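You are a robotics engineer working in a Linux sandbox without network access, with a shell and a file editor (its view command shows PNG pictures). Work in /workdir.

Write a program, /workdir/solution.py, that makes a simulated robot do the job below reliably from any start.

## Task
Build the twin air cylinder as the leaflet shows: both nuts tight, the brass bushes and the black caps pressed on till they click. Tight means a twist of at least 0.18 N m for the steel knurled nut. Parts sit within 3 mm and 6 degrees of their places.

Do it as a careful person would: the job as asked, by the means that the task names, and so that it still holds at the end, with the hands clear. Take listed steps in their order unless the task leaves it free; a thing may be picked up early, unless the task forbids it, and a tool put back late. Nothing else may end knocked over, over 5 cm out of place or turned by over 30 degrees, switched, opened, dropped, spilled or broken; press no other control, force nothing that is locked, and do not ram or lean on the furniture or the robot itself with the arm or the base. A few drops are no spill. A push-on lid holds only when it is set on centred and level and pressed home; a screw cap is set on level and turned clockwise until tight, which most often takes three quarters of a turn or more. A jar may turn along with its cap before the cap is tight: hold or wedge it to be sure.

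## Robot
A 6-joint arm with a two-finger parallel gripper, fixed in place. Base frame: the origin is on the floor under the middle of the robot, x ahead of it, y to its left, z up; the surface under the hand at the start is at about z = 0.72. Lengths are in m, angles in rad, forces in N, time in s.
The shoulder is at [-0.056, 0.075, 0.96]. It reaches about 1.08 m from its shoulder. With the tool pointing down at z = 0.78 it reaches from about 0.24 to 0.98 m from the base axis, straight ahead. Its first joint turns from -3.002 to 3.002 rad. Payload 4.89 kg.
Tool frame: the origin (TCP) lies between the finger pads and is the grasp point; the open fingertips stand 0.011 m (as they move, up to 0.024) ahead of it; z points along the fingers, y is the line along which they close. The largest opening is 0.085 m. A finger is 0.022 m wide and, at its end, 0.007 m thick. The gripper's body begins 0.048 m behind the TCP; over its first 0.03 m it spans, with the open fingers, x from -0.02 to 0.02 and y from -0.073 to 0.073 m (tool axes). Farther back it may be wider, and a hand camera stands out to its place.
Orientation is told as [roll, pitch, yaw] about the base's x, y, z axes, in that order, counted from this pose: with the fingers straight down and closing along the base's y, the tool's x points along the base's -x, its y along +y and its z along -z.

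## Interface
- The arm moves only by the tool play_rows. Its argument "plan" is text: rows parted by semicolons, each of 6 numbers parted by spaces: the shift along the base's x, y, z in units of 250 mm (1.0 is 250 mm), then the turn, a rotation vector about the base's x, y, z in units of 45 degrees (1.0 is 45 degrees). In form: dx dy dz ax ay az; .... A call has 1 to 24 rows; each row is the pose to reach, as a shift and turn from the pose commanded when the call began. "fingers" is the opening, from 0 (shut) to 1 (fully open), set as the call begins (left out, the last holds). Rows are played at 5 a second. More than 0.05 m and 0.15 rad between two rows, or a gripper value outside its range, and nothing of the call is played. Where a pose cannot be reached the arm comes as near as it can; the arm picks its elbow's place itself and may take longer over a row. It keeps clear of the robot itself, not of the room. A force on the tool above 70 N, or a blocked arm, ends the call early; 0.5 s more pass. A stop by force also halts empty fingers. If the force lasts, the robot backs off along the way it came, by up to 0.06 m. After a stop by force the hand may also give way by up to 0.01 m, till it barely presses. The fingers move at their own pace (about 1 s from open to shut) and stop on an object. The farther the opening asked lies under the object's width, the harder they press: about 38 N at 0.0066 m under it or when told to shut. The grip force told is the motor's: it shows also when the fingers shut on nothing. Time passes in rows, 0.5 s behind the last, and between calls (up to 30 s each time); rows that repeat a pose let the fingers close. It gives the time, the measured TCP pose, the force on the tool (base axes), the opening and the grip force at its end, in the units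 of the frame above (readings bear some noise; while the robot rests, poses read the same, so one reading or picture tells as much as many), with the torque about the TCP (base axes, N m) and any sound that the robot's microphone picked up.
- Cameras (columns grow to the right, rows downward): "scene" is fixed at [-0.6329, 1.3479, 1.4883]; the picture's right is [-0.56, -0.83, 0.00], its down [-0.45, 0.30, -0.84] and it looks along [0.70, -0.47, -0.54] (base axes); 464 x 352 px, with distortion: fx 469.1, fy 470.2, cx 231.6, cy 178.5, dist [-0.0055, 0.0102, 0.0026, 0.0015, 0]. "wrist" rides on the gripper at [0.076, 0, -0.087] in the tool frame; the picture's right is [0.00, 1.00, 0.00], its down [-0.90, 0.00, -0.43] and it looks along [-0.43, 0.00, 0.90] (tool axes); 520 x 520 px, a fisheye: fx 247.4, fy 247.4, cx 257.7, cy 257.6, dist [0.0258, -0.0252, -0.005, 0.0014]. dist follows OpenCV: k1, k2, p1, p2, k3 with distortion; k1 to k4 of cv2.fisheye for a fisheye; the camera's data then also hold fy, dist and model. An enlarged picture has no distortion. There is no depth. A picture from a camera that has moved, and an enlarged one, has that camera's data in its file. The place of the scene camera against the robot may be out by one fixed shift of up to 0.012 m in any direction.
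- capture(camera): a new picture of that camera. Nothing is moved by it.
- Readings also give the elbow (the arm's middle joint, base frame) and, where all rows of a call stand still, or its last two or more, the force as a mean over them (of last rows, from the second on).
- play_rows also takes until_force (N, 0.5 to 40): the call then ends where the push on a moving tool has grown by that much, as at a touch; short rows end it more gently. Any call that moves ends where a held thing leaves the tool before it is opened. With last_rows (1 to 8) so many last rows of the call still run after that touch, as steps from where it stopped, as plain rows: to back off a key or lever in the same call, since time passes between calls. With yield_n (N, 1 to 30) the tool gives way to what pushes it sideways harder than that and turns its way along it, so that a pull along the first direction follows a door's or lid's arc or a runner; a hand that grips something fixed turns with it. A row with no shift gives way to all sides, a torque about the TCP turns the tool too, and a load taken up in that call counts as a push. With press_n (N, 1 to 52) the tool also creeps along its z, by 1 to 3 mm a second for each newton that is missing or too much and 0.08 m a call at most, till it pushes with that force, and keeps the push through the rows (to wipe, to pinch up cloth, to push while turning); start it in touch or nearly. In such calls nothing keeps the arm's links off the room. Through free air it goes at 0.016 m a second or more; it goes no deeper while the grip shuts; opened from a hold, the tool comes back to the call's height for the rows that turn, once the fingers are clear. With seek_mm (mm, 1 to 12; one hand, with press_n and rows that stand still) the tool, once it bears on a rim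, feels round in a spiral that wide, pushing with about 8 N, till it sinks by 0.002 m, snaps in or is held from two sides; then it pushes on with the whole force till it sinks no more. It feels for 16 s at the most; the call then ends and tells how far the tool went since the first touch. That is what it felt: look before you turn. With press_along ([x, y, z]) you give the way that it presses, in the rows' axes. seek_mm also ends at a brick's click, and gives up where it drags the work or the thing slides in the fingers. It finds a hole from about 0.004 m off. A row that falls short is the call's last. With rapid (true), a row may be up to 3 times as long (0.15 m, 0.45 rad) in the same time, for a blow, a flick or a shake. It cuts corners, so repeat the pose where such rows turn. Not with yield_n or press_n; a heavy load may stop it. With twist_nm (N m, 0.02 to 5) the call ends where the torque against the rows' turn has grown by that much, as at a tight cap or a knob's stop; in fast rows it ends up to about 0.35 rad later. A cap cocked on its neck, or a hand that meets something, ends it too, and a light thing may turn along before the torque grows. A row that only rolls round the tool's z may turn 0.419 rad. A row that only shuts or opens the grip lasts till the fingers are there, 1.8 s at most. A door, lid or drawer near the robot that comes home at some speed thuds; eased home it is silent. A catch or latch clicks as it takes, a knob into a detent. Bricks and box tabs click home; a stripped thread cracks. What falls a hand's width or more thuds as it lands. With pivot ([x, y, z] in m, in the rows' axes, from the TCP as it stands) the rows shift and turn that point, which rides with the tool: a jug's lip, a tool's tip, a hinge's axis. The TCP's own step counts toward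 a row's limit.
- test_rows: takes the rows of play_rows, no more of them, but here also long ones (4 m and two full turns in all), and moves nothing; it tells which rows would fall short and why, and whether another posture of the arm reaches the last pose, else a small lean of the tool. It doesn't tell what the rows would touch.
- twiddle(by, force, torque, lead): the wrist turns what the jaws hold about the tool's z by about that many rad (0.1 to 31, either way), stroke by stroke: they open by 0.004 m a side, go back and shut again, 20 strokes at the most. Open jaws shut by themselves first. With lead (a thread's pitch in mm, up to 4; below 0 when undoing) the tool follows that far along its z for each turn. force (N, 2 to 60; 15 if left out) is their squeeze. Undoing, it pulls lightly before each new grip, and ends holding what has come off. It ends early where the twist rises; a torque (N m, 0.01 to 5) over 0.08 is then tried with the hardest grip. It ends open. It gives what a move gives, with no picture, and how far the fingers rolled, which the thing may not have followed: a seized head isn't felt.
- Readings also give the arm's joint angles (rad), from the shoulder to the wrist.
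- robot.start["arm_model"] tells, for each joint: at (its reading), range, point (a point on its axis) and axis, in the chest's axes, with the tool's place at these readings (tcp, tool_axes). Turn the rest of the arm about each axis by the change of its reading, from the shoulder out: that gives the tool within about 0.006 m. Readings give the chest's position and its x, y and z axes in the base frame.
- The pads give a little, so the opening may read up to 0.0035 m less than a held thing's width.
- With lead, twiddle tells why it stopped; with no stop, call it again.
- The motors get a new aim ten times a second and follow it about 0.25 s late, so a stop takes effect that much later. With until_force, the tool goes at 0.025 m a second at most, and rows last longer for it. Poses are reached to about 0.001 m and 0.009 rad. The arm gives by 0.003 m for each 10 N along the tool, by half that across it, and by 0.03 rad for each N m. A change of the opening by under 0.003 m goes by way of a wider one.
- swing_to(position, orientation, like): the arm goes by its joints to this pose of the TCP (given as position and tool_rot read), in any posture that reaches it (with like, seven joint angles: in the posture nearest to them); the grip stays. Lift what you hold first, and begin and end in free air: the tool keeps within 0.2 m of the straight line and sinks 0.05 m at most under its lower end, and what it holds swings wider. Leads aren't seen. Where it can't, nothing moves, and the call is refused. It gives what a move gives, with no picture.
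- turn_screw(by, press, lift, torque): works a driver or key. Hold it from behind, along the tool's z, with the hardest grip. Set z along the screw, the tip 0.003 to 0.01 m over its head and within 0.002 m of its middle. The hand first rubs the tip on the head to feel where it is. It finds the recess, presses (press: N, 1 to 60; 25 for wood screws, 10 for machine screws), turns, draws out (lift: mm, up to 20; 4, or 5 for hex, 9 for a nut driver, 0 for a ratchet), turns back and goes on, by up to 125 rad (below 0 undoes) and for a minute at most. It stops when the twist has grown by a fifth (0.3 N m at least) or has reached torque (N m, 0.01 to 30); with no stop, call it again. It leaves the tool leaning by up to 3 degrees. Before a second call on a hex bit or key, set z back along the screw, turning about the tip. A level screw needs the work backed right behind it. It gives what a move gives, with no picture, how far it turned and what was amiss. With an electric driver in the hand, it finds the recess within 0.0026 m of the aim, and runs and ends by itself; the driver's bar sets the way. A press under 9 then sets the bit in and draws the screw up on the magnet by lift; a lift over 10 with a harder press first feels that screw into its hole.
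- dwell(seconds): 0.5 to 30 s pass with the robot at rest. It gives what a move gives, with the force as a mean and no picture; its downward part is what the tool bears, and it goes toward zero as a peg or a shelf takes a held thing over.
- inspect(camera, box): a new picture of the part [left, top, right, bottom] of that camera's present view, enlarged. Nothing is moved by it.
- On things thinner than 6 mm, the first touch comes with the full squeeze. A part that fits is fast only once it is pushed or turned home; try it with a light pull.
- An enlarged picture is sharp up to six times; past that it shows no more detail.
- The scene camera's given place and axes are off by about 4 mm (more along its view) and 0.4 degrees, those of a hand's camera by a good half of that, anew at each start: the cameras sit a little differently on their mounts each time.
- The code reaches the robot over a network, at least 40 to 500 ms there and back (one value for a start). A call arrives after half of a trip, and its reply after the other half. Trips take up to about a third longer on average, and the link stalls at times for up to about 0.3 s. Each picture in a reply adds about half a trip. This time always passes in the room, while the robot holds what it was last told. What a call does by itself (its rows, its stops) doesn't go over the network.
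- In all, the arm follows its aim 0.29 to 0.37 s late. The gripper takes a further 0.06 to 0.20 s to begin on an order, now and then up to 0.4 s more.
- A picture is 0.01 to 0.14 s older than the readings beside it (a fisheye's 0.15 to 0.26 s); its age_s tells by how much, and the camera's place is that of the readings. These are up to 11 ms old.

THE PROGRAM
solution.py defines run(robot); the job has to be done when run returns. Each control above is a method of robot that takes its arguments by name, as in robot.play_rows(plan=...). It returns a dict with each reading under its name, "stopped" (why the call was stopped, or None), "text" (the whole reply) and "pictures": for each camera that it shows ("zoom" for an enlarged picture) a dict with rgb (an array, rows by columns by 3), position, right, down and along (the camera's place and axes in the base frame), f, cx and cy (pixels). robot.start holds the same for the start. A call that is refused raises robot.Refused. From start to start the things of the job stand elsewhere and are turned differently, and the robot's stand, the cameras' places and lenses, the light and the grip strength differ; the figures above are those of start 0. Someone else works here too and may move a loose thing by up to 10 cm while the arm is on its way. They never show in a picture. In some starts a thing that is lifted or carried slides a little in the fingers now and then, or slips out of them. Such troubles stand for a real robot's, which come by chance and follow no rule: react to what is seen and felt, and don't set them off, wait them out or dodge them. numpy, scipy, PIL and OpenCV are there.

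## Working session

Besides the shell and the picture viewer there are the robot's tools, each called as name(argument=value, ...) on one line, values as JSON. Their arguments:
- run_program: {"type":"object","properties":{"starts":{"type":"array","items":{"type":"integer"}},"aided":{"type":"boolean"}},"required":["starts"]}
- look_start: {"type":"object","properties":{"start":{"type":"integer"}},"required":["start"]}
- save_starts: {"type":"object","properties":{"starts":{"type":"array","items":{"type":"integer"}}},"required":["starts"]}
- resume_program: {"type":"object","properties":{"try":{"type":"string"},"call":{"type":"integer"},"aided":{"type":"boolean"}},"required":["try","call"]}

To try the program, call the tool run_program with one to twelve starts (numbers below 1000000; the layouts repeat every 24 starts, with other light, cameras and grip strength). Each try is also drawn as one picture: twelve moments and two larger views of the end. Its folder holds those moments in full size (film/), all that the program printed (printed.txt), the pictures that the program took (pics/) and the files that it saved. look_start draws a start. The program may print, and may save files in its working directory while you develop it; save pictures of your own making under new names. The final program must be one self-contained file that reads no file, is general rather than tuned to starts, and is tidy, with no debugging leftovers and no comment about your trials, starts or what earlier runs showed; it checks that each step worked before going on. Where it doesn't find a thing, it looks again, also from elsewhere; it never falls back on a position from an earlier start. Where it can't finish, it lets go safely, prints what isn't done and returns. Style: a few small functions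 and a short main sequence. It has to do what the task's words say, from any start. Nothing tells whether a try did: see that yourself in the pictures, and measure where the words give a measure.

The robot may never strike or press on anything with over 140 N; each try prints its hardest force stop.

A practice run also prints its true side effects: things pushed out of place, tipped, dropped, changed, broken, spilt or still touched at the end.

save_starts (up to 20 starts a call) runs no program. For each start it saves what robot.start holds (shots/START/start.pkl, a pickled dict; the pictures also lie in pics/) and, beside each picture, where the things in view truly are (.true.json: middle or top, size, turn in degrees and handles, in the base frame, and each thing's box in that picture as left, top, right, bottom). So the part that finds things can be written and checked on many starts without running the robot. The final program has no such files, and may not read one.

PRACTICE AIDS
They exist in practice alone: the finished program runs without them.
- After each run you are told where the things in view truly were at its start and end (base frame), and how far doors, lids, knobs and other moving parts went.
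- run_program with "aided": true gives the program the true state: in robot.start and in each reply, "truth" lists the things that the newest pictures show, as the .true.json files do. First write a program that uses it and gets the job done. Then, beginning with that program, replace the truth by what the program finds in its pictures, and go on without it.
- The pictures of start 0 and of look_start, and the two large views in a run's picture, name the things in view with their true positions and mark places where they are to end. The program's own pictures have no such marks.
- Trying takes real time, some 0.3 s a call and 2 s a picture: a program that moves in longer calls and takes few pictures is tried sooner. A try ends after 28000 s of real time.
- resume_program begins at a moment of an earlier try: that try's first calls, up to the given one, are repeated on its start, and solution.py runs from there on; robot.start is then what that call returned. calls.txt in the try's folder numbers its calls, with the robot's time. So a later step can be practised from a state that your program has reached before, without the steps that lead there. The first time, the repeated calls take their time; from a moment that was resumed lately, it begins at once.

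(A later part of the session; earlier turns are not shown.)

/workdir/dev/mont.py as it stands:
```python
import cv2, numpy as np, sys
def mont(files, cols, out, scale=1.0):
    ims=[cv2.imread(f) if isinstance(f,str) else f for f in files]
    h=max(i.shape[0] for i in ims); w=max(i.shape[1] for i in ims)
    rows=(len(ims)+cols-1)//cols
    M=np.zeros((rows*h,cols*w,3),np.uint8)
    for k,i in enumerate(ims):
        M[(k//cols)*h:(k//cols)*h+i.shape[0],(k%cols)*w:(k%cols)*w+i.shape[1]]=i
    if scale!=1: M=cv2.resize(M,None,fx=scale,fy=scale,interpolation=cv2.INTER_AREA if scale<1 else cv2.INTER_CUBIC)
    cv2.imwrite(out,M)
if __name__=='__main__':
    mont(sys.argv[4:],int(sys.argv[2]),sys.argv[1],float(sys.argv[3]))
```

```bash
cd /workdir && cat src/c_arm.py; cat dev/lf.py; cat dev/tr.sh; cat dev/lg.sh; cat dev/b.sh
```

```text
# ---------------------------------------------------------------- the arm

class Linkage:
    """The arm's links, to tell beforehand whether a pose is reached and where the links then are."""

    def __init__(self, start):
        model = start["arm_model"]
        point, axis = 1000 * np.array(model["point"]), np.array(model["axis"])
        self.shoulder = 1000 * np.array(start["chest position"]) + point[0]
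        self.upper = norm(np.cross(point[3] - point[1], axis[1]))
        self.fore = norm(np.cross(point[4] - point[3], axis[1]))
        self.side = (point[5] - point[0]) @ axis[1]
        self.wrist = abs((point[6] - point[5]) @ axis[5])
        self.hand = (1000 * np.array(model["tcp"]) - point[5]) @ axis[6]

    def solve(self, pose):
        """The reach to spare, the first and last joints' angles and the links as (end, end, radius)."""
        centre = pose[:3, 3] - self.hand * pose[:3, 2]
        x, y, _ = centre - self.shoulder
        pan = np.arctan2(y, x) - np.arcsin(min(1, self.side / np.hypot(x, y)))
        ahead, left = spin(pan)[:3, :2].T
        link = unit(np.cross(pose[:3, 2], left))
        roll = np.arctan2(pose[:3, 1] @ link, -pose[:3, 0] @ link)
        wrist = centre - self.wrist * link - self.side * left
        span = wrist - self.shoulder
        bend = (self.upper ** 2 + span @ span - self.fore ** 2) / (2 * self.upper * norm(span))
        rise = np.arctan2(span[2], span @ ahead) + np.arccos(np.clip(bend, -1, 1))
        elbow = self.shoulder + self.upper * (np.cos(rise) * ahead + np.sin(rise) * UP)
        aside = self.side * left
        links = [(self.shoulder + aside, elbow + aside, 60), (elbow + aside, elbow, 70),
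                 (elbow, wrist + 20 * unit(wrist - elbow), 50), (wrist - 20 * left, wrist + aside, 54),
                 (wrist + aside - 20 * link, centre, 54), (centre - 20 * pose[:3, 2], centre + 80 * pose[:3, 2], 52)]
        return min(self.upper + self.fore - norm(span), span @ ahead - 150), pan, roll, links

    def roll(self, pose):
        return self.solve(pose)[2]

    def may_reach(self, point):
        return norm(point - self.shoulder) < self.upper + self.fore + self.wrist + self.hand

    def drawn_in(self, pose, spare):
        """The pose, shifted toward the robot as far as is needed to have that much reach to spare."""
        inward = unit((self.shoulder - pose[:3, 3]) * (1, 1, 0))
        shifted = (frame(distance * inward) @ pose for distance in range(0, 500, 5))
        return next((nearer for nearer in shifted if self.solve(nearer)[0] > spare), pose)

    def climb(self, pose, height):
        """Poses from this one upward, along the edge of the reach where need be."""
        return [pose] + [self.drawn_in(raised(pose, rise), 5) for rise in spaced(0, max(0, height), 32)[1:]]

    def through(self, corners, step=40):
        return [pose for start, end in zip(corners, corners[1:]) if not np.allclose(start, end)
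                for pose in self.between(start, end, step)]

    def between(self, start, end, step=40):
        """Poses along the straight way, turning the way that the last joint allows."""
        ends = []
        for pose in (start, end):
            _, pan, roll, _ = self.solve(pose)
            yaw = pan - roll + wrapped(heading(pose @ DOWNWARD) - pan + roll)
            ends.append(np.r_[pose[:3, 3], turn_between(spin(yaw) @ DOWNWARD, pose), yaw])
        change = ends[1] - ends[0]
        count = int(max(norm(change[:3]) / step, (norm(change[3:6]) + abs(change[6])) / 0.14)) + 1
        return [frame(row[:3], row[3:6]) @ spin(row[6]) @ DOWNWARD for row in np.linspace(*ends, count + 1)[1:]]


class Arm:
    """The robot's controls. It keeps the measured pose and the commanded one (the aim)."""

    def __init__(self, robot):
        self.robot, self.links = robot, Linkage(robot.start)
        self.lens = robot.start["pictures"]["wrist"]
        self.clicked = False
        self.note(robot.start)
        self.mount = inv(self.pose) @ camera_pose(self.lens)
        self.told_axes = self.mount[:3, :3]

    def note(self, reply, goal=None):
        """Takes in a reply; tells whether the move ended at the push or twist that it was to end at."""
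        turn = Rotation.from_euler("xyz", reply["tool_rot"]).as_rotvec()
        self.pose = self.aim = frame(1000 * np.array(reply["position"]), turn) @ DOWNWARD
        self.opening, self.joints = 1000 * reply["grip_width"], reply["joint angles"]
        self.force, self.twist = np.array(reply.get("mean force", reply["wrist_force"])), reply["torque"][2]
        heard, stopped = str(reply.get("heard")), reply.get("stopped")
        self.clicked = "pop" not in heard and (self.clicked or "snap" in heard or "click" in heard)
        if stopped and not any(word in stopped for word in ("asked", "sank", "snap")):
            raise Trouble(stopped)
        if not stopped and goal is not None and norm((goal - self.pose)[:3, 3]) < 5:
            self.aim = goal
        return bool(stopped)

    def play(self, poses, opening=None, **options):
        if opening is not None:
            options["fingers"] = float(np.clip(opening / 85, 0, 1))
        for first in range(0, len(poses), 24):
            batch = poses[first:first + 24]
            if first and self.aim is not poses[first - 1]:
                self.move(poses[first - 1])
            rows = [np.r_[(pose - self.aim)[:3, 3] / 250, turn_between(self.aim, pose) / (np.pi / 4)] for pose in batch]
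            plan = "; ".join(" ".join(f"{number:.6f}" for number in row) for row in rows)
            if self.note(self.robot.play_rows(plan=plan, **options), None if "press_n" in options else batch[-1]):
                return True
        return False

    def move(self, pose, step=40, **options):
        return self.play(self.links.between(self.aim, pose, step), **options)

    def lift(self, height):
        self.move(raised(self.aim, height), 14)

    def settle(self, pose):
        """Takes up a pose that is close by, whatever the aim was before."""
        angles = Rotation.from_matrix((pose @ DOWNWARD)[:3, :3]).as_euler("xyz")
        self.note(self.robot.swing_to(position=(pose[:3, 3] / 1000).tolist(), orientation=angles.tolist(),
                                      like=self.joints), pose)

    def lower(self, pose, force=7):
        """Moves slowly to the pose; tells whether it got there without meeting anything."""
        self.play([self.aim] * 3)
        free = self.force
        for _ in range(5):
            if not self.move(pose, 5, until_force=force):
                return True
            self.play([raised(self.aim, -1)] * 4)
            if norm(self.force - free) > 1.5:
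                break
        return False

    def grip(self, opening):
        self.play([self.aim], opening)

    def press(self, force, rows, **options):
        """Pushes down; returns how far the tool sank."""
        before = self.pose
        self.play([self.aim] * rows, press_n=force, press_along=[0, 0, -1], **options)
        return (before - self.pose)[2, 3]

    def look(self, points=None, margin=8):
        """A picture of the hand's camera, enlarged around the points if some are given."""
        if points is None:
            picture = self.robot.capture(camera="wrist")["pictures"]["wrist"]
        else:
            size = min(self.lens["rgb"].shape[:2])
            pixels = np.clip(project(self.lens, apply(inv(self.pose @ self.mount), points)), 0, size)
            half = np.clip(np.ptp(pixels, axis=0).max() / 2 + margin, size / 12, size / 3)
            middle = np.clip((pixels.min(0) + pixels.max(0)) / 2, half, size - half)
            box = np.r_[middle - half, middle + half].round().tolist()
            picture = self.robot.inspect(camera="wrist", box=box)["pictures"]["zoom"]
        self.pose = self.pose.copy()
        self.pose[:3, :3] = camera_pose(picture)[:3, :3] @ self.told_axes.T
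        return View(picture, self.pose @ self.mount, [(hand_shape(round(self.opening) + 1), self.pose)])


exec(open('/workdir/dev/rp.py').read())
D={int(d.split('start')[1]):d for d in sorted(glob.glob('/workdir/runs/02[03568]*')+glob.glob('/workdir/runs/019*'))}
R=collections.defaultdict(list)
for s,d in sorted(D.items())[int(sys.argv[1])::2]:
    run=d.split('/')[-1]; b=bench_at(run,0); find_leaflet(b); p0=b.leaflet.pose; sh=[locate(Thing(LEAFLET,p0),b.scene,(3,3,0,0,0,.01),enough=0)]
    for c in [int(l.split()[0][1:])+1 for l in open(d+'/log.txt') if '> scan' in l][:4]:
        w=view_at(b,run,c)
        if w.shows(b.leaflet.skin).mean()>.3:
            t=Thing(LEAFLET,b.leaflet.pose); sh.append(locate(t,w,(36,36,0,0,0,.04),enough=0) or 0)
            if sh[-1]>.58: b.leaflet.pose=t.pose
    print(s%24,s,b.leaflet.pose[:2,3].round(),'%.0f'%np.degrees(heading(b.leaflet.pose)),'%.0f'%apart(p0,b.leaflet.pose),np.array(sh),flush=True)
#!/bin/bash
# tr.sh folder before after
grep -v '> check_assembly\|> measure_hold\|> plan_grasp\|! \|> adopt' /workdir/runs/$1/log.txt | sed 's/; the commanded pose is now the measured one//; s/tilt\[0\. 0\.\]//g; s/  */ /g; s/stopped in //' | cut -c1-165 | grep -B${2:-4} -A${3:-8} TROUBLE
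#!/bin/bash
# lg.sh folder from to
sed 's/; the commanded pose is now the measured one//; s/tilt\[-\?0\. *-\?0\.\]//g; s/  */ /g; s/stopped in //' /workdir/runs/$1/log.txt | awk -F'[# ]' -v a=$2 -v b=$3 '$2>=a && $2<=b' | grep -v '> check_assembly\|> measure_hold\|> plan_grasp\|! \|> adopt' | sed "s/'//g; s/yaw-\?0\.0//; s/ t[0-9]* / /; s/ Tz \S*//" | cut -c1-${4:-140}
#!/bin/bash
# b.sh final | b.sh | b.sh RUNFOLDER CALL
cd /workdir
python3 - "$@" <<'PY'
import sys,glob
a=sys.argv[1:]
t='\n\n\n'.join(open(f).read().strip('\n') for f in sorted(glob.glob('src/*.py')))+'\n'
if a!=['final']: t+=open('dev/hooks.py').read()+'RESUME=%r\n'%((a[0],int(a[1])) if a else None,)+'PROBE=%s\n'%__import__('os').environ.get('PROBE',0)+'STRESS=%s\n'%__import__('os').environ.get('STRESS',0)
open('solution.py','w').write(t); compile(t,'s','exec'); print(len(t.splitlines()),'lines')
PY
```

```bash
cd /workdir && for s in 73 76; do echo "=== $s"; dev/tr.sh 028_start$s 3 6 | tail -n 45; done
```

```text
=== 73
#472 t1015 > put_down
--
#482 t1037 . play 10 {'fingers': 0.494} [725. 481.7 780.8] j-1.90 F [0.0, -0.1, 0.1] Tz -0.01 w42.1 
#483 t1037 see pick_up nut 0.20 [723.7 487.3 718.7] yaw135.0 d [-2. 5.7 0. ] f134
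#483 t1037 see pick_up nut 0.06 [726.7 481.6 738.7] tilt[-0. 0.] yaw0.0 d [ 1.1 -0. 0. ] f135
#483 t1037 TROUBLE the nut is not where it should be
#483 t1037 > recover
#484 t1039 . play 1 {'fingers': 0.566} [724.9 481.8 781. ] j-1.90 F [0.11, 0.16, -0.25] Tz 0.0 w47.9 
#485 t1043 . play 15 [723.2 482.9 930.5] j-1.89 F [0.2, 1.6, 0.5] Tz -0.04 w47.9 
#485 t1043 > search nut+76
#486 t1046 . play 7 {'fingers': 1.0} [ 678.8 536.8 1066.7] j-1.65 F [-0.55, 0.12, 0.61] Tz -0.03 w85.3 
#486 t1046 > scan 1
--
#640 t1302 . play 15 {'fingers': 0.459} [937.1 312.3 789.2] j-2.42 F [0.0, 0.7, 0.6] Tz 0.02 w39.7 
#641 t1302 see pick_up bush 0.00 [938.2 312.1 718.7] yaw0.0 d [0. 0. 0.] f144
#641 t1302 see pick_up bush 0.03 [938.7 310.3 742.7] yaw0.0 d [ 0.5 -1.7 0. ] f145
#641 t1302 TROUBLE the bush is not where it should be
#641 t1302 > recover
#642 t1304 . play 1 {'fingers': 0.538} [937.1 312.3 789.3] j-2.42 F [-0.01, -0.17, -0.16] Tz 0.01 w45.7 
#643 t1308 . play 15 [913.5 303.1 933.5] j-2.44 F [0.0, 0.4, 0.7] Tz 0.01 w45.7 
#643 t1308 > search bush-26
#644 t1312 . play 9 {'fingers': 1.0} [ 809. 333.4 1069.2] j-1.67 F [-0.69, 0.16, 0.18] Tz -0.03 w85.3 
#644 t1312 > scan 1
--
#654 t1340 . play 17 [601.3 587. 964.8] j-1.98 F [0.5, 0.0, 0.1] Tz 0.0 w24.2 
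#654 t1340 DROP bush 17 18 h207
#655 t1341 . play 1 {'fingers': 0.365} [601.5 586.9 964.9] j-1.98 F [0.17, 0.13, -0.08] Tz 0.0 w31.3 
#655 t1341 TROUBLE dropped bush
#655 t1341 > recover
#656 t1342 . play 1 [601.5 586.9 964.8] j-1.98 F [0.1, -0.13, 0.12] Tz 0.01 w31.3 
#657 t1343 . play 1 [601.6 586.9 969.7] j-1.98 F [-0.1, -0.1, 0.4] Tz 0.0 w31.3 
#657 t1343 > search
#657 t1343 > set_aside
#657 t1343 > put_down
--
#669 t1367 . play 9 {'fingers': 0.459} [606.2 451.3 786. ] j-1.85 F [0.0, 0.7, 0.4] Tz 0.0 w39.4 
#670 t1367 see pick_up bush 0.03 [606.4 452.3 718.7] yaw135.0 d [0.8 0.7 0. ] f154
#670 t1367 see pick_up bush 0.03 [605.3 451.6 742.7] tilt[-0. 0.] yaw0.0 d [-0.3 -0. 0. ] f155
#670 t1367 TROUBLE the bush is not where it should be
#670 t1367 > recover
#671 t1369 . play 1 {'fingers': 0.534} [606.2 451.3 786.2] j-1.85 F [-0.02, 0.18, 0.04] Tz -0.02 w45.7 
#672 t1373 . play 15 [606.1 450.6 931.6] j-1.85 F [0.2, -0.2, -0.3] Tz 0.05 w45.7 
#672 t1373 > search bush-26
#673 t1376 . play 7 {'fingers': 1.0} [ 559. 507.7 1066.5] j-1.66 F [-0.5, -0.01, 0.68] Tz -0.02 w85.4 
#673 t1376 > scan 1
=== 76
#73 t157 . play 3 [514.2 459.2 931.2] j0.06 F [0.8, -0.5, -0.6] Tz -0.01 w29.6 
#73 t157 DROP barrel 3 15 h123
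#74 t160 . play 6 {'fingers': 0.424} [691.7 493.9 934. ] j-0.21 F [0.2, 0.1, -0.1] Tz 0.0 w35.7 thud 
#74 t160 TROUBLE dropped barrel
#74 t160 > recover
#75 t161 . play 1 [691.5 493.8 933.9] j-0.21 F [0.47, 0.06, -0.14] Tz 0.02 w35.7 
#76 t163 . play 6 [691.2 493.6 994.7] j-0.21 F [0.2, 0.1, 0.1] Tz 0.0 w35.7 
#76 t163 > search
#76 t163 > set_aside
#76 t163 > put_down
--
#90 t185 grasp [572. 478.9 807.5] yaw0.0 open44 via None
#91 t188 . play 4 {'fingers': 0.518} [572. 479.1 856.3] j-0.23 F [0.06, 0.18, 0.02] Tz -0.03 w44.9 
#92 t188 see pick_up barrel 0.01 [571.7 478.8 720.2] yaw45.0 d [-0.3 -0.1 0. ] f051
#92 t188 TROUBLE the barrel is not where it should be
#92 t188 > recover
#93 t189 . play 1 {'fingers': 0.599} [572. 479.1 856.3] j-0.23 F [-0.17, 0.04, -0.04] Tz 0.02 w50.8 
#94 t192 . play 9 [571.9 479.3 935.3] j-0.23 F [-0.2, -0.4, 0.4] Tz 0.0 w50.8 
#94 t192 > search barrel+26
#95 t196 . play 14 {'fingers': 1.0} [ 519.9 534.4 1070.2] j-1.65 F [-0.19, 0.05, 0.05] Tz -0.02 w84.8 
#95 t196 > scan 1
--
#124 t252 . play 8 [699.4 453.9 997. ] j-0.83 F [0.5, 0.2, -2.6] Tz 0.01 w12.2 
#124 t252 DROP piston rod 8 9 h144
#125 t254 . play 1 {'fingers': 0.212} [699.3 454. 996.6] j-0.83 F [0.01, 0.08, -0.52] Tz 0.0 w17.9 thud 
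#125 t254 TROUBLE dropped piston rod
#125 t254 > recover
#126 t255 . play 1 [699.3 454. 996.5] j-0.83 F [0.05, 0.15, -0.12] Tz 0.02 w17.9 
#127 t256 . play 4 [ 699.9 453. 1039.9] j-0.83 F [-0.1, -0.2, -0.4] Tz 0.02 w17.9 
#127 t256 > search
#127 t256 > set_aside
#127 t256 > put_down
--
#141 t280 grasp [572. 478.9 852.2] yaw0.0 open26 via None
#142 t284 . play 10 {'fingers': 0.306} [572.4 478.8 922.3] j-0.49 F [-0.24, 0.33, -0.25] Tz -0.01 w25.8 
#143 t284 see pick_up piston rod 0.01 [571.7 479.2 720.2] yaw75.0 d [-0.3 0.3 0. ] f063
#143 t284 TROUBLE the piston rod is not where it should be
#143 t284 > recover
#144 t285 . play 1 {'fingers': 0.374} [572.4 478.9 922.3] j-0.49 F [-0.09, -0.06, 0.05] Tz 0.04 w32.0 
#145 t287 . play 2 [572.5 479. 935.2] j-0.49 F [-0.1, -0.3, 0.0] Tz -0.01 w32.0 
#145 t287 > search piston rod-26
#146 t291 . play 13 {'fingers': 1.0} [ 520.6 534.1 1069.9] j-1.66 F [-0.07, -0.03, 0.29] Tz -0.04 w84.9 
#146 t291 > scan 1
```

```bash
cd /workdir && cat dev/rp.py; cat dev/hooks.py; cat dev/miss.py
```

```text
exec(open('/workdir/dev/idt.py').read().split("if __name__")[0])
class FakeRobot:
    def __init__(s,start): s.start=start
def things_of(b): return [b.leaflet,b.base,b.rack,*b.parts]
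def bench_at(run,call):
    start,states=pickle.load(open(f'/workdir/runs/{run}/state.pkl','rb'))
    b=Bench(FakeRobot(start)); d,a,T,h=pickle.loads(states[max(c for c in states if c<=call)]); vars(b).update(d); vars(b.arm).update(a)
    for t,v in zip(things_of(b),T): vars(t).update(v)
    b.held=None if h is None else things_of(b)[h]
    b.told=Bench(FakeRobot(start)).arm.mount
    return b
def view_at(b,run,call,opening=86):
    v=load('/workdir/runs/'+run,call); tool=v.pose@inv(b.told)
    l=[l for l in open(f'/workdir/runs/{run}/log.txt') if l[0]=='#' and int(l.split()[0][1:])<call and ' . ' in l][-1]
    tool[:3,3]=np.array(re.search(r'\[([^\]]*)\] j',l).group(1).split(),float); opening=round(float(re.search(r' w(\S+)',l).group(1)))+1
    return View(v.picture,tool@b.arm.mount,[(hand_shape(opening),tool)])
def draw(v,things,size=780,others=()):
    im=np.ascontiguousarray(v.picture['rgb']); k=size/im.shape[0]; im=cv2.resize(im,None,fx=k,fy=k,interpolation=cv2.INTER_CUBIC)
    for t,c in zip(things,[(255,0,0),(0,120,255),(0,200,0),(255,0,255)]*9):
        P=v.edges(t,others)[0]
        if len(P):
            for u in v.project(apply(t.pose,P)): cv2.circle(im,tuple(np.int32(((u+.5)*k-.5)*8)),7,c,-1,cv2.LINE_AA,3)
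    return im


# ======== dev hooks
import pickle, time, sys, os, traceback, functools
np.set_printoptions(precision=1,suppress=True,linewidth=250)
_LOG=open('log.txt','w',buffering=1); _S=dict(calls=0,pics=0,depth=0,clock=0,bench=None)
def _log(*a): print('#%d t%.0f'%(_S['calls'],_S['clock']),'  '*_S['depth'],*a,file=_LOG)
def _p(pose): return 'None' if pose is None else '%s tilt%s yaw%.1f'%(pose[:3,3],(pose[:2,2]*1000).round(0),np.degrees(heading(pose)))
def _overlay(tag,thing,view,others=(),before=None):
    im=np.ascontiguousarray(view.picture['rgb'][...,::-1]); k=640/max(im.shape[:2]); im=cv2.resize(im,None,fx=k,fy=k,interpolation=cv2.INTER_CUBIC)
    for t,c in ((before,(255,128,0)),(thing,(0,0,255) if thing.kind is not YOKE else (0,255,0))):
        if t is None: continue
        P=view.edges(t,[o for o in others if o is not thing])[0]
        if len(P):
            for u in view.project(apply(t.pose,P[::1+(t is before)*2])): cv2.circle(im,tuple(np.int32(((u+.5)*k-.5)*8)),7,c,-1,cv2.LINE_AA,3)
    _S['pics']+=1; cv2.putText(im,'%d #%d %s'%(_S['pics'],_S['calls'],tag),(5,22),0,.7,(255,0,255),2)
    cv2.imwrite('f%03d.jpg'%_S['pics'],im,[1,80]); return 'f%03d'%_S['pics']
class _Proxy:
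    def __init__(s,r,start=None): s._r=r; s.start=start or r.start; s.Refused=r.Refused
    def __getattr__(s,n):
        f=getattr(s._r,n)
        def g(**k):
            _S['calls']+=1
            try: r=f(**k)
            except Exception as e: _log('!!',n,repr(e)[:300]); raise
            _S['clock']=r.get('clock',_S['clock'])
            if n not in('capture','inspect'):
                o={a:(round(b,3) if isinstance(b,float) else b) for a,b in k.items() if a not in('plan','position','orientation','like','press_along')}
                _log('.',n[:4],k.get('plan','').count(';')+1,o or '',1000*np.array(r['position']),'j%.2f'%r['joint angles'][-1],'F',r.get('mean force',r['wrist_force']),'Tz',r['torque'][2],'w%.1f'%(1000*r['grip_width']),r.get('heard') or '',r.get('stopped') or '')
            return r
        return g
_locate=locate
def locate(thing,view,slack,others=(),axes=None,enough=0.58):
    before=Thing(thing.kind,thing.pose); share=_locate(thing,view,slack,others,axes,0.001); who=sys._getframe(1).f_code.co_name
    if who in('check','look_closely'): who=sys._getframe(2).f_code.co_name
    if who in("<listcomp>","<dictcomp>"): who=sys._getframe(2).f_code.co_name
    if (who=='look_on_guide' and (share or 0)<.6) or (who=='review' and (share or 1)>.55):
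        if share is not None and share<enough: thing.pose=before.pose; return 0
        return share
    quiet=who in('<lambda>','calibrate','review') or (who=='likeness' and (share or 0)<.5) or (who=='nut_gap' and (share or 0)>.7)
    name='' if quiet else _overlay('%s %s %.2f'%(who,thing.kind.name,share or -1),thing,view,others,before)
    if who!='likeness' or (share or 0)>.5: _log('see',who,thing.kind.name,None if share is None else '%.2f'%share,_p(thing.pose),'d',(thing.pose-before.pose)[:3,3],view.has_colour(thing) if who=='likeness' else '',name)
    if who in('likeness','pick_up') and (share or 0)>.55:
        P=thing.shape.skin; _S.setdefault('col',[]).append((who,thing.kind.name,share,thing.pose,name,sample(view.rgb,view.project(apply(thing.pose,P*(.8,.8,1)))[None])[0],np.percentile(view.rgb[::8,::8],(50,75),axis=(0,1)))); pickle.dump(_S['col'],open('col.pkl','wb'))
    if share is not None and share<enough: thing.pose=before.pose; return 0
    return share
def _wrap(name):
    f=globals().get(name)
    if f is None: return
    @functools.wraps(f)
    def g(*a,**k):
        _log('>',name,*[x.kind.name+('' if not x.seat else '%+d'%x.seat) for x in a if isinstance(x,Thing)],*[round(x,2) for x in a if isinstance(x,(int,float))]); _S['depth']+=1
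        try: r=f(*a,**k)
        except Exception as e: _log('!',name,repr(e)); raise
        finally: _S['depth']-=1
        if isinstance(r,Grasp): _log('  grasp',_p(r.tool),'open%.0f'%r.opening,'via',_p(r.via))
        if name=='measure_hold': _log('  hold',_p(DOWNWARD@a[0].hold))
        if name=='adopt': _log('  at',_p(a[1].pose))
        return r
    globals()[name]=g
for _n in 'find_leaflet search scan adopt calibrate pick_up plan_grasp measure_hold let_go put_down bring_base_near check_assembly line_up sink press_till_click start_thread look_on_guide set_aside fit reach_for_nut run_down tighten recover withdraw drag_near inspect_work'.split(): _wrap(_n)
def _things(b): return [b.leaflet,b.base,b.rack,*b.parts]
def _save(b):
    d={k:v for k,v in vars(b).items() if k not in('arm','leaflet','base','rack','parts','held','scene')}
    a={k:v for k,v in vars(b.arm).items() if k not in('robot','links','lens')}
    T=[{k:v for k,v in vars(t).items() if k not in('kind','view')} for t in _things(b)]
    _S.setdefault('states',{})[_S['calls']]=pickle.dumps((d,a,T,_things(b).index(b.held) if b.held else None))
    pickle.dump((b.arm.robot.start,_S['states']),open('state.pkl','wb'))
_persist=persist
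def persist(bench,step,*a):
    _save(bench); _S['bench']=bench
    if _S.get('skip'):
        if _S['skip']>0: _S['skip']-=1; _S['persists']=_S.get('persists',0)+1; return
    _S['persists']=_S.get('persists',0)+1; bench._persists=_S['persists']; _save(bench)
    _log('== STEP',step.__name__,*[x.kind.name for x in a if isinstance(x,Thing)],'cpu%.0f'%time.process_time()); return _persist(bench,step,*a)
_recover=recover
def recover(bench,trouble,**k): _save(bench); _S['tr']=_S.get('tr',0)+1; _log('TROUBLE',trouble); return _recover(bench,trouble,**k)
_travel=Bench.travel; _RNG=np.random.default_rng(int(time.time()*1e3)%2**31)
def _dropping(self,goal,opening=None):
    t=self.held
    if STRESS and t and t.kind is not BASE and not getattr(t,'dropped',0) and _RNG.random()<STRESS:
        t.dropped=1; rows=[p for leg in self.way(goal,self.arm.opening) for p in self.arm.links.through(leg)+leg[-1:]]
        k=_RNG.integers(0,len(rows)); self.arm.play(rows[:k]); _log('DROP',t.kind.name,k,len(rows),'h%.0f'%self.lowest(self.arm.pose))
        self.arm.play(rows[k:k+6],self.width+6); raise Trouble('dropped '+t.kind.name)
    return _travel(self,goal,opening)
Bench.travel=_dropping
def _probe(b):
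    for nut in b.all(NUT):
        reach_for_nut(b,nut); b.arm.grip(0); T=[]
        for _ in range(24): b.arm.play([b.arm.aim@spin(0.006)]); T.append('%.2f'%b.arm.twist)
        _print('probe',' '.join(T)); b.arm.grip(NUT.width+5); b.arm.lift(60)
_evenly=tighten_evenly
def tighten_evenly(b):
    r=_evenly(b)
    if PROBE: _probe(b); raise Trouble('probe done')
    return r
_firm=firm_up
def firm_up(arm):
    c=_S['calls']; r=_firm(arm); _log('FIRM %.2f in %d'%(r,_S['calls']-c)); return r
_print=print
def print(*a,**k):
    if 'file' in k or not str(a[0]).startswith('Trying'): _print(*a,**k)
_run=run; _Bench=Bench
def run(robot):
    global Bench
    if RESUME:
        start,states=pickle.load(open('/workdir/runs/%s/state.pkl'%RESUME[0],'rb')); now=robot.start; robot=_Proxy(robot,start)
        def Bench(r):
            b=_Bench(r); d,a,T,h=pickle.loads(states[RESUME[1]]); vars(b).update(d); vars(b.arm).update(a)
            for t,v in zip(_things(b),T): vars(t).update(v)
            b.held=None if h is None else _things(b)[h]; _S['calls']=RESUME[1]; _S['skip']=b._persists-1; return b
        globals()['find_leaflet']=lambda b:0
    else: robot=_Proxy(robot)
    try: _run(robot)
    except Exception: _log(traceback.format_exc()); print(traceback.format_exc()[-700:])
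    print('troubles',_S.get('tr',0),'calls',_S['calls'],'clock %.0f'%_S['clock'],'cpu %.0f'%time.process_time())
exec(open('/workdir/dev/rp.py').read())
run,kind,x,y=sys.argv[1],KN[sys.argv[2]],float(sys.argv[3]),float(sys.argv[4])
L=open(f'/workdir/runs/{run}/log.txt').read().splitlines()
c0=[int(l.split()[0][1:]) for l in L if 'STEP calibrate' in l][0]
b=bench_at(run,c0); t=min(b.all(kind),key=lambda t:norm(t.pose[:2,3]-(x,y))); t.known=False; ims=[]
for c in [int(l.split()[0][1:])+1 for l in L if '> scan' in l]:
    if c>c0: break
    w=view_at(b,run,c)
    if not w.shows(t.skin).all(): print(c,'not shown'); continue
    G=[(s,g) for s,g in Chart(w,np.r_[w.pose[:2,3],b.table],408).guesses(kind,np.eye(4)) if apart(g.pose,t.pose)<25]
    print(c,'dist %.0f'%apart(w.pose,t.pose),[('%.2f'%s,'%.0f'%apart(g.pose,t.pose),bool(w.has_colour(g)),bool(is_new(b,g,w))) for s,g in G])
    u=w.project(t.middle); ims.append(cv2.resize(cv2.getRectSubPix(np.ascontiguousarray(w.picture['rgb']),(60,60),tuple(map(float,u))),None,fx=4,fy=4,interpolation=cv2.INTER_CUBIC))
montage(ims,6)
```

```bash
cd /workdir && for s in 73 76; do echo "=== $s"; grep -n 'DROP\|TROUBLE\|STEP' runs/028_start$s/log.txt | tail -n 6; ls runs/028_start$s/ | grep -v '^f[0-9]'; done; dev/lg.sh 028_start76 116 126; dev/lg.sh 028_start73 650 657
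```

```text
=== 73
968:#611 t1263  == STEP tighten nut cpu281
1000:#639 t1297  == STEP fit bush cpu281
1010:#641 t1302  TROUBLE the bush is not where it should be
1037:#654 t1340      DROP bush 17 18 h207
1041:#655 t1341  TROUBLE dropped bush
1073:#670 t1367  TROUBLE the bush is not where it should be
calls.txt
col.pkl
film
film.png
log.txt
pics
printed.txt
solution.py
state.pkl
=== 76
181:#74 t160  TROUBLE dropped barrel
215:#92 t188  TROUBLE the barrel is not where it should be
258:#116 t236  == STEP fit piston rod cpu77
273:#124 t252      DROP piston rod 8 9 h144
277:#125 t254  TROUBLE dropped piston rod
311:#143 t284  TROUBLE the piston rod is not where it should be
calls.txt
col.pkl
film
film.png
log.txt
pics
printed.txt
solution.py
state.pkl
#116 see look_on_guide barrel 0.92 [727. 500.2 735.8] yaw57.4 d [-0. 0.6 -0.4] f056
#116 see look_on_guide barrel 0.91 [727. 500.2 735.8] yaw57.4 d [-0. 0.6 -4.4] f057
#116 see look_on_guide barrel 0.94 [727. 500.2 735.8] yaw57.4 d [-0. 0.6 -8.4] f058
#116 == STEP fit piston rod cpu77
#116 > fit piston rod-26
#116 > pick_up piston rod-26
#116 grasp [590.1 612.1 857.2]  open26 via None
#117 . play 8 {fingers: 0.306} [592.5 613.8 929. ] j-0.88 F [-0.77, 0.3, 0.08] w26.3 
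#118 see pick_up piston rod 0.97 [590.3 611.8 725.2] yaw134.9 d [ 0.2 -0.3 0. ] f059
#119 . swin 1 [589.7 611.8 912.4] j-0.88 F [-0.8, 0.4, 0.5] w26.3 
#120 . play 3 [589.8 611.8 912.2] j-0.88 F [0.1, -0.15, 0.01] w26.3 
#121 . play 12 {until_force: 7} [590.7 611.2 857.7] j-0.88 F [0.2, -0.5, 0.3] w26.3 
#122 . play 1 {fingers: 0.0} [590.7 611.2 857.8] j-0.89 F [-0.15, 0.1, 0.17] w12.2 
#122 grasp [590.1 612.1 857.2]  open26 via None
#123 . play 6 [590.7 611.5 926.8] j-0.89 F [0.2, -0.2, -1.8] w12.2 
#123 > line_up piston rod-26 16
#124 . play 8 [699.4 453.9 997. ] j-0.83 F [0.5, 0.2, -2.6] w12.2 
#124 DROP piston rod 8 9 h144
#125 . play 1 {fingers: 0.212} [699.3 454. 996.6] j-0.83 F [0.01, 0.08, -0.52] w17.9 thud 
#125 TROUBLE dropped piston rod
#125 > recover
#126 . play 1 [699.3 454. 996.5] j-0.83 F [0.05, 0.15, -0.12] w17.9 
#650 . play 3 [892.6 267.9 773.4] j-1.68 F [0.08, 0.27, 0.04] w39.2 
#651 . play 4 {until_force: 7} [892.4 267.8 758. ] j-1.68 F [-0.4, -0.4, 0.9] w39.2 
#652 . play 1 {fingers: 0.0} [892.4 267.8 757.9] j-1.68 F [0.21, -0.04, 0.07] w24.2 
#652 grasp [892. 268. 757.9]  open39 via None
#653 . play 3 [893.1 268. 788.4] j-1.68 F [0.4, 0.0, 0.2] w24.2 
#653 > line_up bush-26 109
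#654 . play 17 [601.3 587. 964.8] j-1.98 F [0.5, 0.0, 0.1] w24.2 
#654 DROP bush 17 18 h207
#655 . play 1 {fingers: 0.365} [601.5 586.9 964.9] j-1.98 F [0.17, 0.13, -0.08] w31.3 
#655 TROUBLE dropped bush
#655 > recover
#656 . play 1 [601.5 586.9 964.8] j-1.98 F [0.1, -0.13, 0.12] w31.3 
#657 . play 1 [601.6 586.9 969.7] j-1.98 F [-0.1, -0.1, 0.4] w31.3 
#657 > search
#657 > set_aside
#657 > put_down
```

```bash
cd /workdir && for s in 60 74; do echo "=== $s"; grep 'DROP\|TROUBLE\|STEP' runs/028_start$s/log.txt | tail -n 5; done; tail -n 70 runs/028_start60/log.txt | grep -v '> scan' | cut -c1-120 | tail -n 50
```

```text
=== 60
#262 t553  == STEP fit head cpu129
#281 t593  == STEP fit nut cpu138
#288 t614      DROP nut 0 16 h36
#289 t616  TROUBLE dropped nut
#302 t640  TROUBLE the nut is not where it should be
=== 74
#106 t239  == STEP fit piston rod cpu82
#114 t259  TROUBLE stopped in row 15: the held thing left the tool; the commanded pose is now the measured one
#132 t296      DROP piston rod 6 21 h94
#133 t299  TROUBLE dropped piston rod
#151 t332  TROUBLE the piston rod is not where it should be
#439 t1398        see likeness nut 0.58 [ 976.2 -194.2  727.8] tilt[ 586. -557.] yaw-43.5 d [-5.4  1.   0. ] True f393
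#439 t1398        see likeness nut 0.53 [ 974.8 -203.   727.8] tilt[ 729. -348.] yaw-25.5 d [-4.6 -2.   0. ] True f394
#441 t1398        see likeness nut 0.50 [ 893.3 -251.3  733.9] tilt[998. -65.] yaw-3.7 d [-3.1  0.4  0. ] True f395
#441 t1398        see likeness nut 0.52 [ 875.1 -295.9  757.9] tilt[998. -62.] yaw-3.6 d [0.2 1.9 0. ] True f396
#441 t1398        see likeness nut 0.52 [ 896.2 -306.4  757.9] tilt[-998.   65.] yaw176.3 d [ 1.6 -4.9  0. ] False f397
#441 t1398        see likeness nut 0.53 [ 890.3 -302.6  757.9] tilt[-997.   71.] yaw175.9 d [-2.7 -8.6  0. ] False f398
#443 t1398        see likeness nut 0.55 [886.4  33.8 733.9] tilt[-1000.    19.] yaw178.9 d [-0.1 -2.2  0. ] True f399
#447 t1437      . play 9 {'fingers': 1.0} [ 816.8 -269.3 1072. ] j2.17 F [-0.25, -0.28, -0.13] Tz -0.01 w85.2  
#449 t1437        see likeness nut 0.53 [ 984.8 -210.8  727.8] tilt[-270.  761.] yaw109.5 d [6.6 4.5 0. ] True f400
#449 t1437        see likeness nut 0.57 [ 987.6 -208.8  727.8] tilt[-523.  616.] yaw130.4 d [3.4 4.5 0. ] True f401
#449 t1437        see likeness nut 0.55 [ 990.6 -204.4  727.8] tilt[-736.  334.] yaw155.6 d [3.7 3.4 0. ] True f402
#449 t1437        see likeness nut 0.54 [ 968.9 -199.3  727.8] tilt[ 716. -375.] yaw-27.7 d [-4.8  1.7  0. ] True f403
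#449 t1437        see likeness nut 0.57 [ 978.8 -199.6  720.5] tilt[0. 0.] yaw0.0 d [-4.7 -4.4  0. ] True f404
#449 t1437        see likeness nut 0.52 [ 978.2 -196.5  740.5] tilt[0. 0.] yaw0.0 d [-5.3  4.7  0. ] True f405
#449 t1437        see likeness nut 0.73 [ 984.6 -188.6  733.9] tilt[-419. -908.] yaw-114.7 d [ 0.2 -1.1  0. ] True f406
#449 t1437        see likeness nut 0.57 [ 974.1 -191.5  733.9] tilt[ 699. -716.] yaw-45.7 d [-2.5 -4.1  0. ] True f407
#449 t1437        see likeness nut 0.61 [ 972.4 -191.7  733.9] tilt[ 883. -470.] yaw-28.0 d [1.1 1.1 0. ] True f408
#449 t1437        see likeness nut 0.58 [ 974.2 -211.3  733.9] tilt[426. 905.] yaw64.8 d [-2.3 -5.4  0. ] True f409
#449 t1437        see likeness nut 0.60 [ 986.6 -203.7  733.9] tilt[-721.  693.] yaw136.2 d [2.4 2.2 0. ] True f410
#449 t1437        see likeness nut 0.62 [ 992.1 -206.7  733.9] tilt[-849.  528.] yaw148.2 d [ 2.5 -6.1  0. ] True f411
#449 t1437        see likeness nut 0.52 [ 996.2 -200.   733.9] tilt[-999.   39.] yaw177.8 d [ 6.5 -7.1  0. ] True f412
#450 t1437        see likeness nut 0.56 [ 832.5 -331.2  733.9] tilt[-999.   43.] yaw177.6 d [2.7 3.6 0. ] True f413
#450 t1437        see likeness nut 0.63 [ 835.3 -328.8  733.9] tilt[-976. -220.] yaw-167.3 d [ 7.2 -1.4  0. ] True f414
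#450 t1437        see likeness nut 0.54 [ 812.7 -334.3  733.9] tilt[996.  84.] yaw4.8 d [ 2.7 -2.8  0. ] False f415
#450 t1437        see likeness nut 0.56 [ 835.3 -323.8  733.9] tilt[-942.  335.] yaw160.4 d [ 2.5 -2.5  0. ] True f416
#450 t1437        see likeness nut 0.56 [ 812.5 -317.8  733.9] tilt[ 988. -152.] yaw-8.7 d [-0.6  0.2  0. ] False f417
#450 t1437        see likeness nut 0.56 [ 817.9 -265.4  733.9] tilt[ 947. -321.] yaw-18.7 d [3.4 3.1 0. ] False f418
#450 t1437        see likeness nut 0.53 [ 837.6 -270.8  733.9] tilt[-950.  312.] yaw161.8 d [5.2 2.5 0. ] True f419
#459 t1490      . play 9 {'fingers': 1.0} [ 713.1 -468.3 1071.1] j2.17 F [-0.12, -0.44, 0.31] Tz 0.0 w85.2  
#461 t1490        see likeness nut 0.52 [ 972.6 -216.5  727.8] tilt[303. 749.] yaw68.0 d [2.8 1.6 0. ] True f420
#461 t1490        see likeness nut 0.55 [ 978.3 -216.6  727.8] tilt[ 59. 806.] yaw85.8 d [2.3 1.5 0. ] True f421
#462 t1490        see likeness nut 0.50 [ 858.  -425.5  733.9] tilt[-417.  909.] yaw114.6 d [3.  4.3 0. ] True f422
#463 t1490        see likeness nut 0.53 [ 623.2 -485.   733.9] tilt[-989. -147.] yaw-171.6 d [ 7.4 -5.2  0. ] True f423
#469 t1536      . play 9 {'fingers': 1.0} [ 556.7 -631.3 1072.8] j2.17 F [-0.15, -0.16, 0.41] Tz 0.0 w85.2  
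#471 t1536        see likeness nut 0.50 [ 437.3 -459.3  733.9] tilt[245. 970.] yaw75.8 d [7.8 2.8 0. ] True f424
#471 t1536        see likeness nut 0.51 [ 440.8 -443.7  733.9] tilt[-167. -986.] yaw-99.6 d [1.2 1.1 0. ] True f425
#472 t1536        see likeness nut 0.52 [ 709.3 -295.9  733.9] tilt[ 970. -243.] yaw-14.1 d [-0.6 -1.4  0. ] True f426
#472 t1536        see likeness nut 0.50 [ 709.4 -295.8  733.9] tilt[ 969. -246.] yaw-14.2 d [1.3 6.1 0. ] True f427
#472 t1536        see likeness nut 0.54 [ 726.8 -309.5  733.9] tilt[-757.  653.] yaw139.2 d [ 0.7 -3.2  0. ] False f428
#474 t1536        see likeness nut 0.52 [ 619.9 -542.9  733.9] tilt[-993. -120.] yaw-173.1 d [-1.7  9.6  0. ] True f429
#474 t1536        see likeness nut 0.56 [ 660.3 -564.5  733.9] tilt[   13. -1000.] yaw-89.3 d [1.2 5.1 0. ] True f430
#474 t1536        see likeness nut 0.59 [ 664.1 -583.   733.9] tilt[-348.  938.] yaw110.3 d [1.1 6.3 0. ] True f431
#474 t1536        see likeness nut 0.59 [ 593.2 -518.9  733.9] tilt[1000.   11.] yaw0.6 d [ 0.4 -5.8  0. ] True f432
#474 t1536        see likeness nut 0.52 [ 616.5 -510.7  733.9] tilt[-1000.    -1.] yaw-180.0 d [4.2 6.1 0. ] True f433
#474 t1536        see likeness nut 0.52 [ 618.1 -485.7  733.9] tilt[-988.  153.] yaw171.2 d [5.6 2.2 0. ] True f434
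#478 t1536      ! search NotFound('not found: nut')
#478 t1536    ! recover NotFound('not found: nut')
#478 t1536  > withdraw
#479 t1591    . play 1 {'fingers': 1.0} [ 556.8 -631.2 1072.9] j2.17 F [-0.1, 0.09, 0.22] Tz 0.01 w85.2  
#480 t1592    . play 1  [ 556.1 -630.  1079.9] j2.17 F [0.0, -0.9, -0.2] Tz 0.02 w85.2  
```

```bash
cd /workdir && grep 'see likeness nut 0\.\(7\|8\|9\)' runs/028_start60/log.txt | cut -c1-130; dev/lg.sh 028_start60 281 290; grep 'see likeness piston rod 0\.\(6\|7\|8\|9\)' runs/028_start74/log.txt | cut -c1-130;  dev/lg.sh 028_start74 130 134; grep "fingers': 1.0" runs/028_start74/log.txt | awk '{print $1,$8,$9,$10,$11}' | tail -n 21 | tr '\n' ';'
```

```text
#17 t30      see likeness nut 0.90 [1001.8 -155.4  720. ] tilt[0. 0.] yaw0.0 d [0.  1.1 0. ] True f014
#20 t43      see likeness nut 0.89 [606.7  80.5 720. ] tilt[0. 0.] yaw0.0 d [-0.7  0.1  0. ] True f015
#308 t649        see likeness nut 0.72 [ 985.6 -189.3  733.9] tilt[-481. -877.] yaw-118.8 d [-5.8  0.7  0. ] True f124
#308 t649        see likeness nut 0.74 [ 985.6 -189.3  733.9] tilt[-478. -878.] yaw-118.6 d [ 1.3 -2.1  0. ] True f125
#330 t734        see likeness nut 0.73 [ 987.1 -190.   733.9] tilt[-459. -888.] yaw-117.3 d [1.5 4.5 0. ] True f161
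#330 t734        see likeness nut 0.73 [ 986.9 -189.9  733.9] tilt[-457. -889.] yaw-117.2 d [7.9 0.6 0. ] True f162
#366 t961        see likeness nut 0.79 [ 226.3 -241.8  733.9] tilt[-331. -944.] yaw-109.3 d [11.  -2.3  0. ] True f228
#366 t961        see likeness nut 0.71 [ 215.2 -259.5  733.9] tilt[197. 980.] yaw78.6 d [-7.6 -1.5  0. ] True f232
#377 t1033        see likeness nut 0.96 [ 267.4 -389.8  733.9] tilt[-160. -987.] yaw-99.2 d [1.  4.2 0. ] True f259
#377 t1033        see likeness nut 0.83 [ 263.3 -388.1  733.9] tilt[  52. -999.] yaw-87.0 d [4.3 8.1 0. ] True f260
#377 t1033        see likeness nut 0.82 [ 270.  -411.3  733.9] tilt[198. 980.] yaw78.6 d [5.6 2.7 0. ] True f261
#388 t1118        see likeness nut 0.79 [223.8 -71.2 733.9] tilt[-421. -907.] yaw-114.9 d [-0.1 -6.3  0. ] True f300
#388 t1118        see likeness nut 0.74 [229.  -71.3 733.9] tilt[-180. -984.] yaw-100.4 d [12.7 -6.5  0. ] True f301
#388 t1118        see likeness nut 0.71 [209.7 -79.1 733.9] tilt[998. -56.] yaw-3.2 d [-1.1 -8.9  0. ] True f302
#388 t1118        see likeness nut 0.79 [210.2 -95.6 733.9] tilt[315. 949.] yaw71.6 d [-4.4 -0.3  0. ] True f305
#389 t1118        see likeness nut 0.70 [ 869.7 -380.4  757.9] tilt[ -62. -998.] yaw-93.5 d [ 5.6 -0.5  0. ] True f332
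#390 t1118        see likeness nut 0.75 [ 675.7 -447.5  733.9] tilt[ 989. -149.] yaw-8.5 d [-7.4  2.9  0. ] True f340
#401 t1197        see likeness nut 0.77 [286.6 -13.8 733.9] tilt[140. 990.] yaw81.9 d [ 8.6 -7.1  0. ] True f353
#401 t1197        see likeness nut 0.79 [277.1 -12.4 733.9] tilt[-95. 995.] yaw95.5 d [-8.5 -6.8  0. ] True f354
#449 t1437        see likeness nut 0.73 [ 984.6 -188.6  733.9] tilt[-419. -908.] yaw-114.7 d [ 0.2 -1.1  0. ] True f406
#281 see look_on_guide head 0.86 [ 861.8 -303.9 821.2] yaw85.7 d [ 0.3 -0.6 -0.3] f093
#281 see look_on_guide head 0.84 [ 861.8 -303.9 821.3] yaw85.7 d [ 0.3 -0.6 -6.6] f094
#281 see look_on_guide head 0.83 [ 861.8 -303.8 821.3] yaw85.7 d [ 0.3 -0.4 -13.1] f095
#281 == STEP fit nut cpu138
#281 > fit nut-76
#281 > pick_up nut-76
#281 grasp [1003.7 -155.6 751.7] tilt[ 140. -140.] yaw135.0 open42 via [805.8 -66.4 720.5] yaw105.0
#282 . play 19 {fingers: 0.494} [1004.1 -155.7 783.2] j-2.64 F [-0.2, -0.1, -0.5] w41.4 
#283 see pick_up nut 0.90 [1004.5 -157. 720.5]  d [-1. 0.4 0. ] f096
#283 see pick_up nut 0.41 [1002.6 -155.8 740.5]  d [-2.8 1.6 0. ] f097
#284 . swin 1 [1003.2 -154.9 773.3] j-2.64 F [0.0, 0.6, -0.9] w41.4 
#285 . play 3 [1003. -154.9 772.1] j-2.64 F [0.14, -0.01, 0.03] w41.4 
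#286 . play 5 {until_force: 7} [1002.2 -155.4 751.3] j-2.64 F [0.3, 0.2, 0.4] w41.4 
#287 . play 1 {fingers: 0.0} [1002.2 -155.4 751.4] j-2.64 F [0.25, 0.02, 0.01] w27.3 
#287 grasp [1003.7 -155.6 751.7] tilt[ 140. -140.] yaw135.0 open42 via [805.8 -66.4 720.5] yaw105.0
#288 . play 3 [1002.9 -154.9 787. ] j-2.64 F [0.5, -0.1, -1.4] w27.3 
#288 > put_down
#288 DROP nut 0 16 h36
#289 . play 6 {fingers: 0.4} [ 961.1 -137. 855.8] j-2.55 F [-0.9, -0.1, -0.7] w34.5 
#289 TROUBLE dropped nut
#289 > recover
#290 . play 1 [ 961.6 -136.9 856.6] j-2.55 F [-0.26, 0.03, 0.34] w34.5 
#122 t270        see likeness piston rod 0.84 [555.7 336.7 733.3] tilt[-935.  351.] yaw159.4 d [-2.2 -2.   0. ] True f059
#122 t270        see likeness piston rod 0.73 [562.1 334.8 727.3] tilt[-938.  344.] yaw160.0 d [ 0.9 -2.  -5.2] True f061
#156 t338        see likeness piston rod 0.68 [331.5 173.2 733.3] tilt[-35. 998.] yaw92.0 d [-1.1  4.   0. ] True f069
#156 t338        see likeness piston rod 0.61 [335.2 177.7 738.4] tilt[-45. 997.] yaw92.2 d [ -3.    1.7 -11.7] True f070
#156 t338        see likeness piston rod 0.66 [330.8 174.  732.1] tilt[ 40. 997.] yaw87.7 d [-7.5 -1.1 -0.3] True f071
#165 t338        see likeness piston rod 0.65 [575.1 371.6 754.8] tilt[ 749. -630.] yaw-40.2 d [-2.2 -9.3 -1.3] True f098
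#167 t338        see likeness piston rod 0.71 [978.9 628.8 771.8] tilt[-871. -392.] yaw-156.6 d [ 4.1  6.6 -1.3] True f101
#168 t338        see likeness piston rod 0.71 [990.9 630.4 754. ] tilt[-902. -385.] yaw-156.2 d [6.1 6.  3.9] True f102
#174 t397        see likeness piston rod 0.60 [582.2 361.4 754.7] tilt[ 721. -689.] yaw-43.7 d [ 1.1 -4.2 -1.8] True f108
#182 t420        see likeness piston rod 0.60 [336.7 173.8 733.3] tilt[-43. 998.] yaw92.5 d [-8.5 -3.1  0. ] True f113
#215 t478        see likeness piston rod 0.71 [1005.2  667.1  775.8] tilt[-829. -471.] yaw-151.5 d [0.2 2.7 2.7] True f124
#216 t478        see likeness piston rod 0.65 [1022.4  674.   754.3] tilt[-861. -477.] yaw-152.2 d [5.9 4.4 4.1] True f125
#245 t549        see likeness piston rod 0.63 [338.7 171.1 733.3] tilt[-62. 997.] yaw93.6 d [-3.   1.2  0. ] True f131
#247 t549        see likeness piston rod 0.65 [348.7 171.  752.7] tilt[-98. 983.] yaw95.7 d [1.1 1.7 2.5] True f132
#248 t549        see likeness piston rod 0.67 [340.  172.  735.3] tilt[  9. 999.] yaw89.5 d [-7.8  3.8  2.8] True f133
#259 t569        see likeness piston rod 0.63 [335.2 173.  733.3] tilt[-36. 998.] yaw92.1 d [-9.6 -3.4  0. ] True f134
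#259 t569        see likeness piston rod 0.65 [348.6 179.9 756.5] tilt[-147.  958.] yaw98.9 d [-0.5  1.   6.3] True f135
#338 t700        see likeness piston rod 0.61 [606.6 771.  733.3] tilt[ 597. -800.] yaw-53.3 d [0.3 6.  0. ] True f144
#339 t700        see likeness piston rod 0.67 [613.7 756.2 768.2] tilt[ 591. -760.] yaw-53.8 d [-0.2  4.3 -4.8] True f145
#340 t700        see likeness piston rod 0.63 [611.6 762.  747.3] tilt[ 600. -789.] yaw-54.5 d [ 2.5  2.  -2.9] True f146
#130 . play 1 {fingers: 0.0} [490.7 361.4 747.6] j-2.21 F [-0.12, 0.0, 0.13] w12.1 
#130 grasp [491. 361.3 747.6] tilt[ 672. -252.] yaw159.4 open26 via [633.3 555.6 720. ] yaw150.0
#131 . play 4 [490.5 361.1 792.5] j-2.21 F [-0.1, -0.5, -1.0] w12.1 
#131 > put_down
#132 . play 6 [527.5 402. 864. ] j-2.16 F [0.0, -0.1, -2.1] w12.1 
#132 DROP piston rod 6 21 h94
#133 . play 6 {fingers: 0.212} [599.4 490.4 880.6] j-2.24 F [0.7, 1.1, -0.2] w18.6 thud 
#133 TROUBLE dropped piston rod
#133 > recover
#134 . play 1 [599.2 490.5 880.4] j-2.24 F [-0.08, 0.19, 0.17] w18.6 
#180 [ 628.8 438.8 1071.6];#191 [ 224.8 694.8 1069.5];#192 [ 155.1 737.3 1070.2];#200 [ 367.9 675.5 1069.9];#210 [ 554.5 553.4 1071.3];#221 [ 693.2 384.4 1073.3];#230 [ 785.2 182.2 1071.;#237 [ 681.9 -106.8 1065.6];#239 [ 674.1 -120.3 1072.;#243 [ 683.3 81.1 1072.3];#257 [ 622.8 269.1 1070.8];#269 [ 509.3 434.2 1070.3];#276 [ 351.6 550.3 1074.;#283 [ 163.5 618.5 1065.3];#296 [ 219.6 787.3 1070.;#304 [ 434.8 714.8 1073.5];#313 [ 613.2 576.5 1069.3];#322 [ 752.1 400.7 1068.2];#348 [ 835.4 191.7 1067.3];#357 [ 860.7 -24.2 1072.7];#373 [ 860.7 -24.2 1072.6];
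```

```bash
cd /workdir && ls runs/028_start74/film; python3 dev/mont.py /tmp/m.png 2 1 runs/028_start60/f406.jpg runs/028_start74/film/$(ls runs/028_start74/film | tail -n 1)
```

```text
00_0s.png
01_33s.png
02_65s.png
03_113s.png
04_146s.png
05_182s.png
06_247s.png
07_312s.png
08_403s.png
09_499s.png
10_650s.png
11_789s.png
```

```bash
cd /workdir && python3 dev/mont.py /tmp/m.png 3 0.7 runs/028_start60/f406.jpg runs/028_start60/f125.jpg runs/028_start60/f259.jpg runs/028_start74/f069.jpg runs/028_start74/f131.jpg runs/028_start74/f134.jpg
```

```text
(no output)
```

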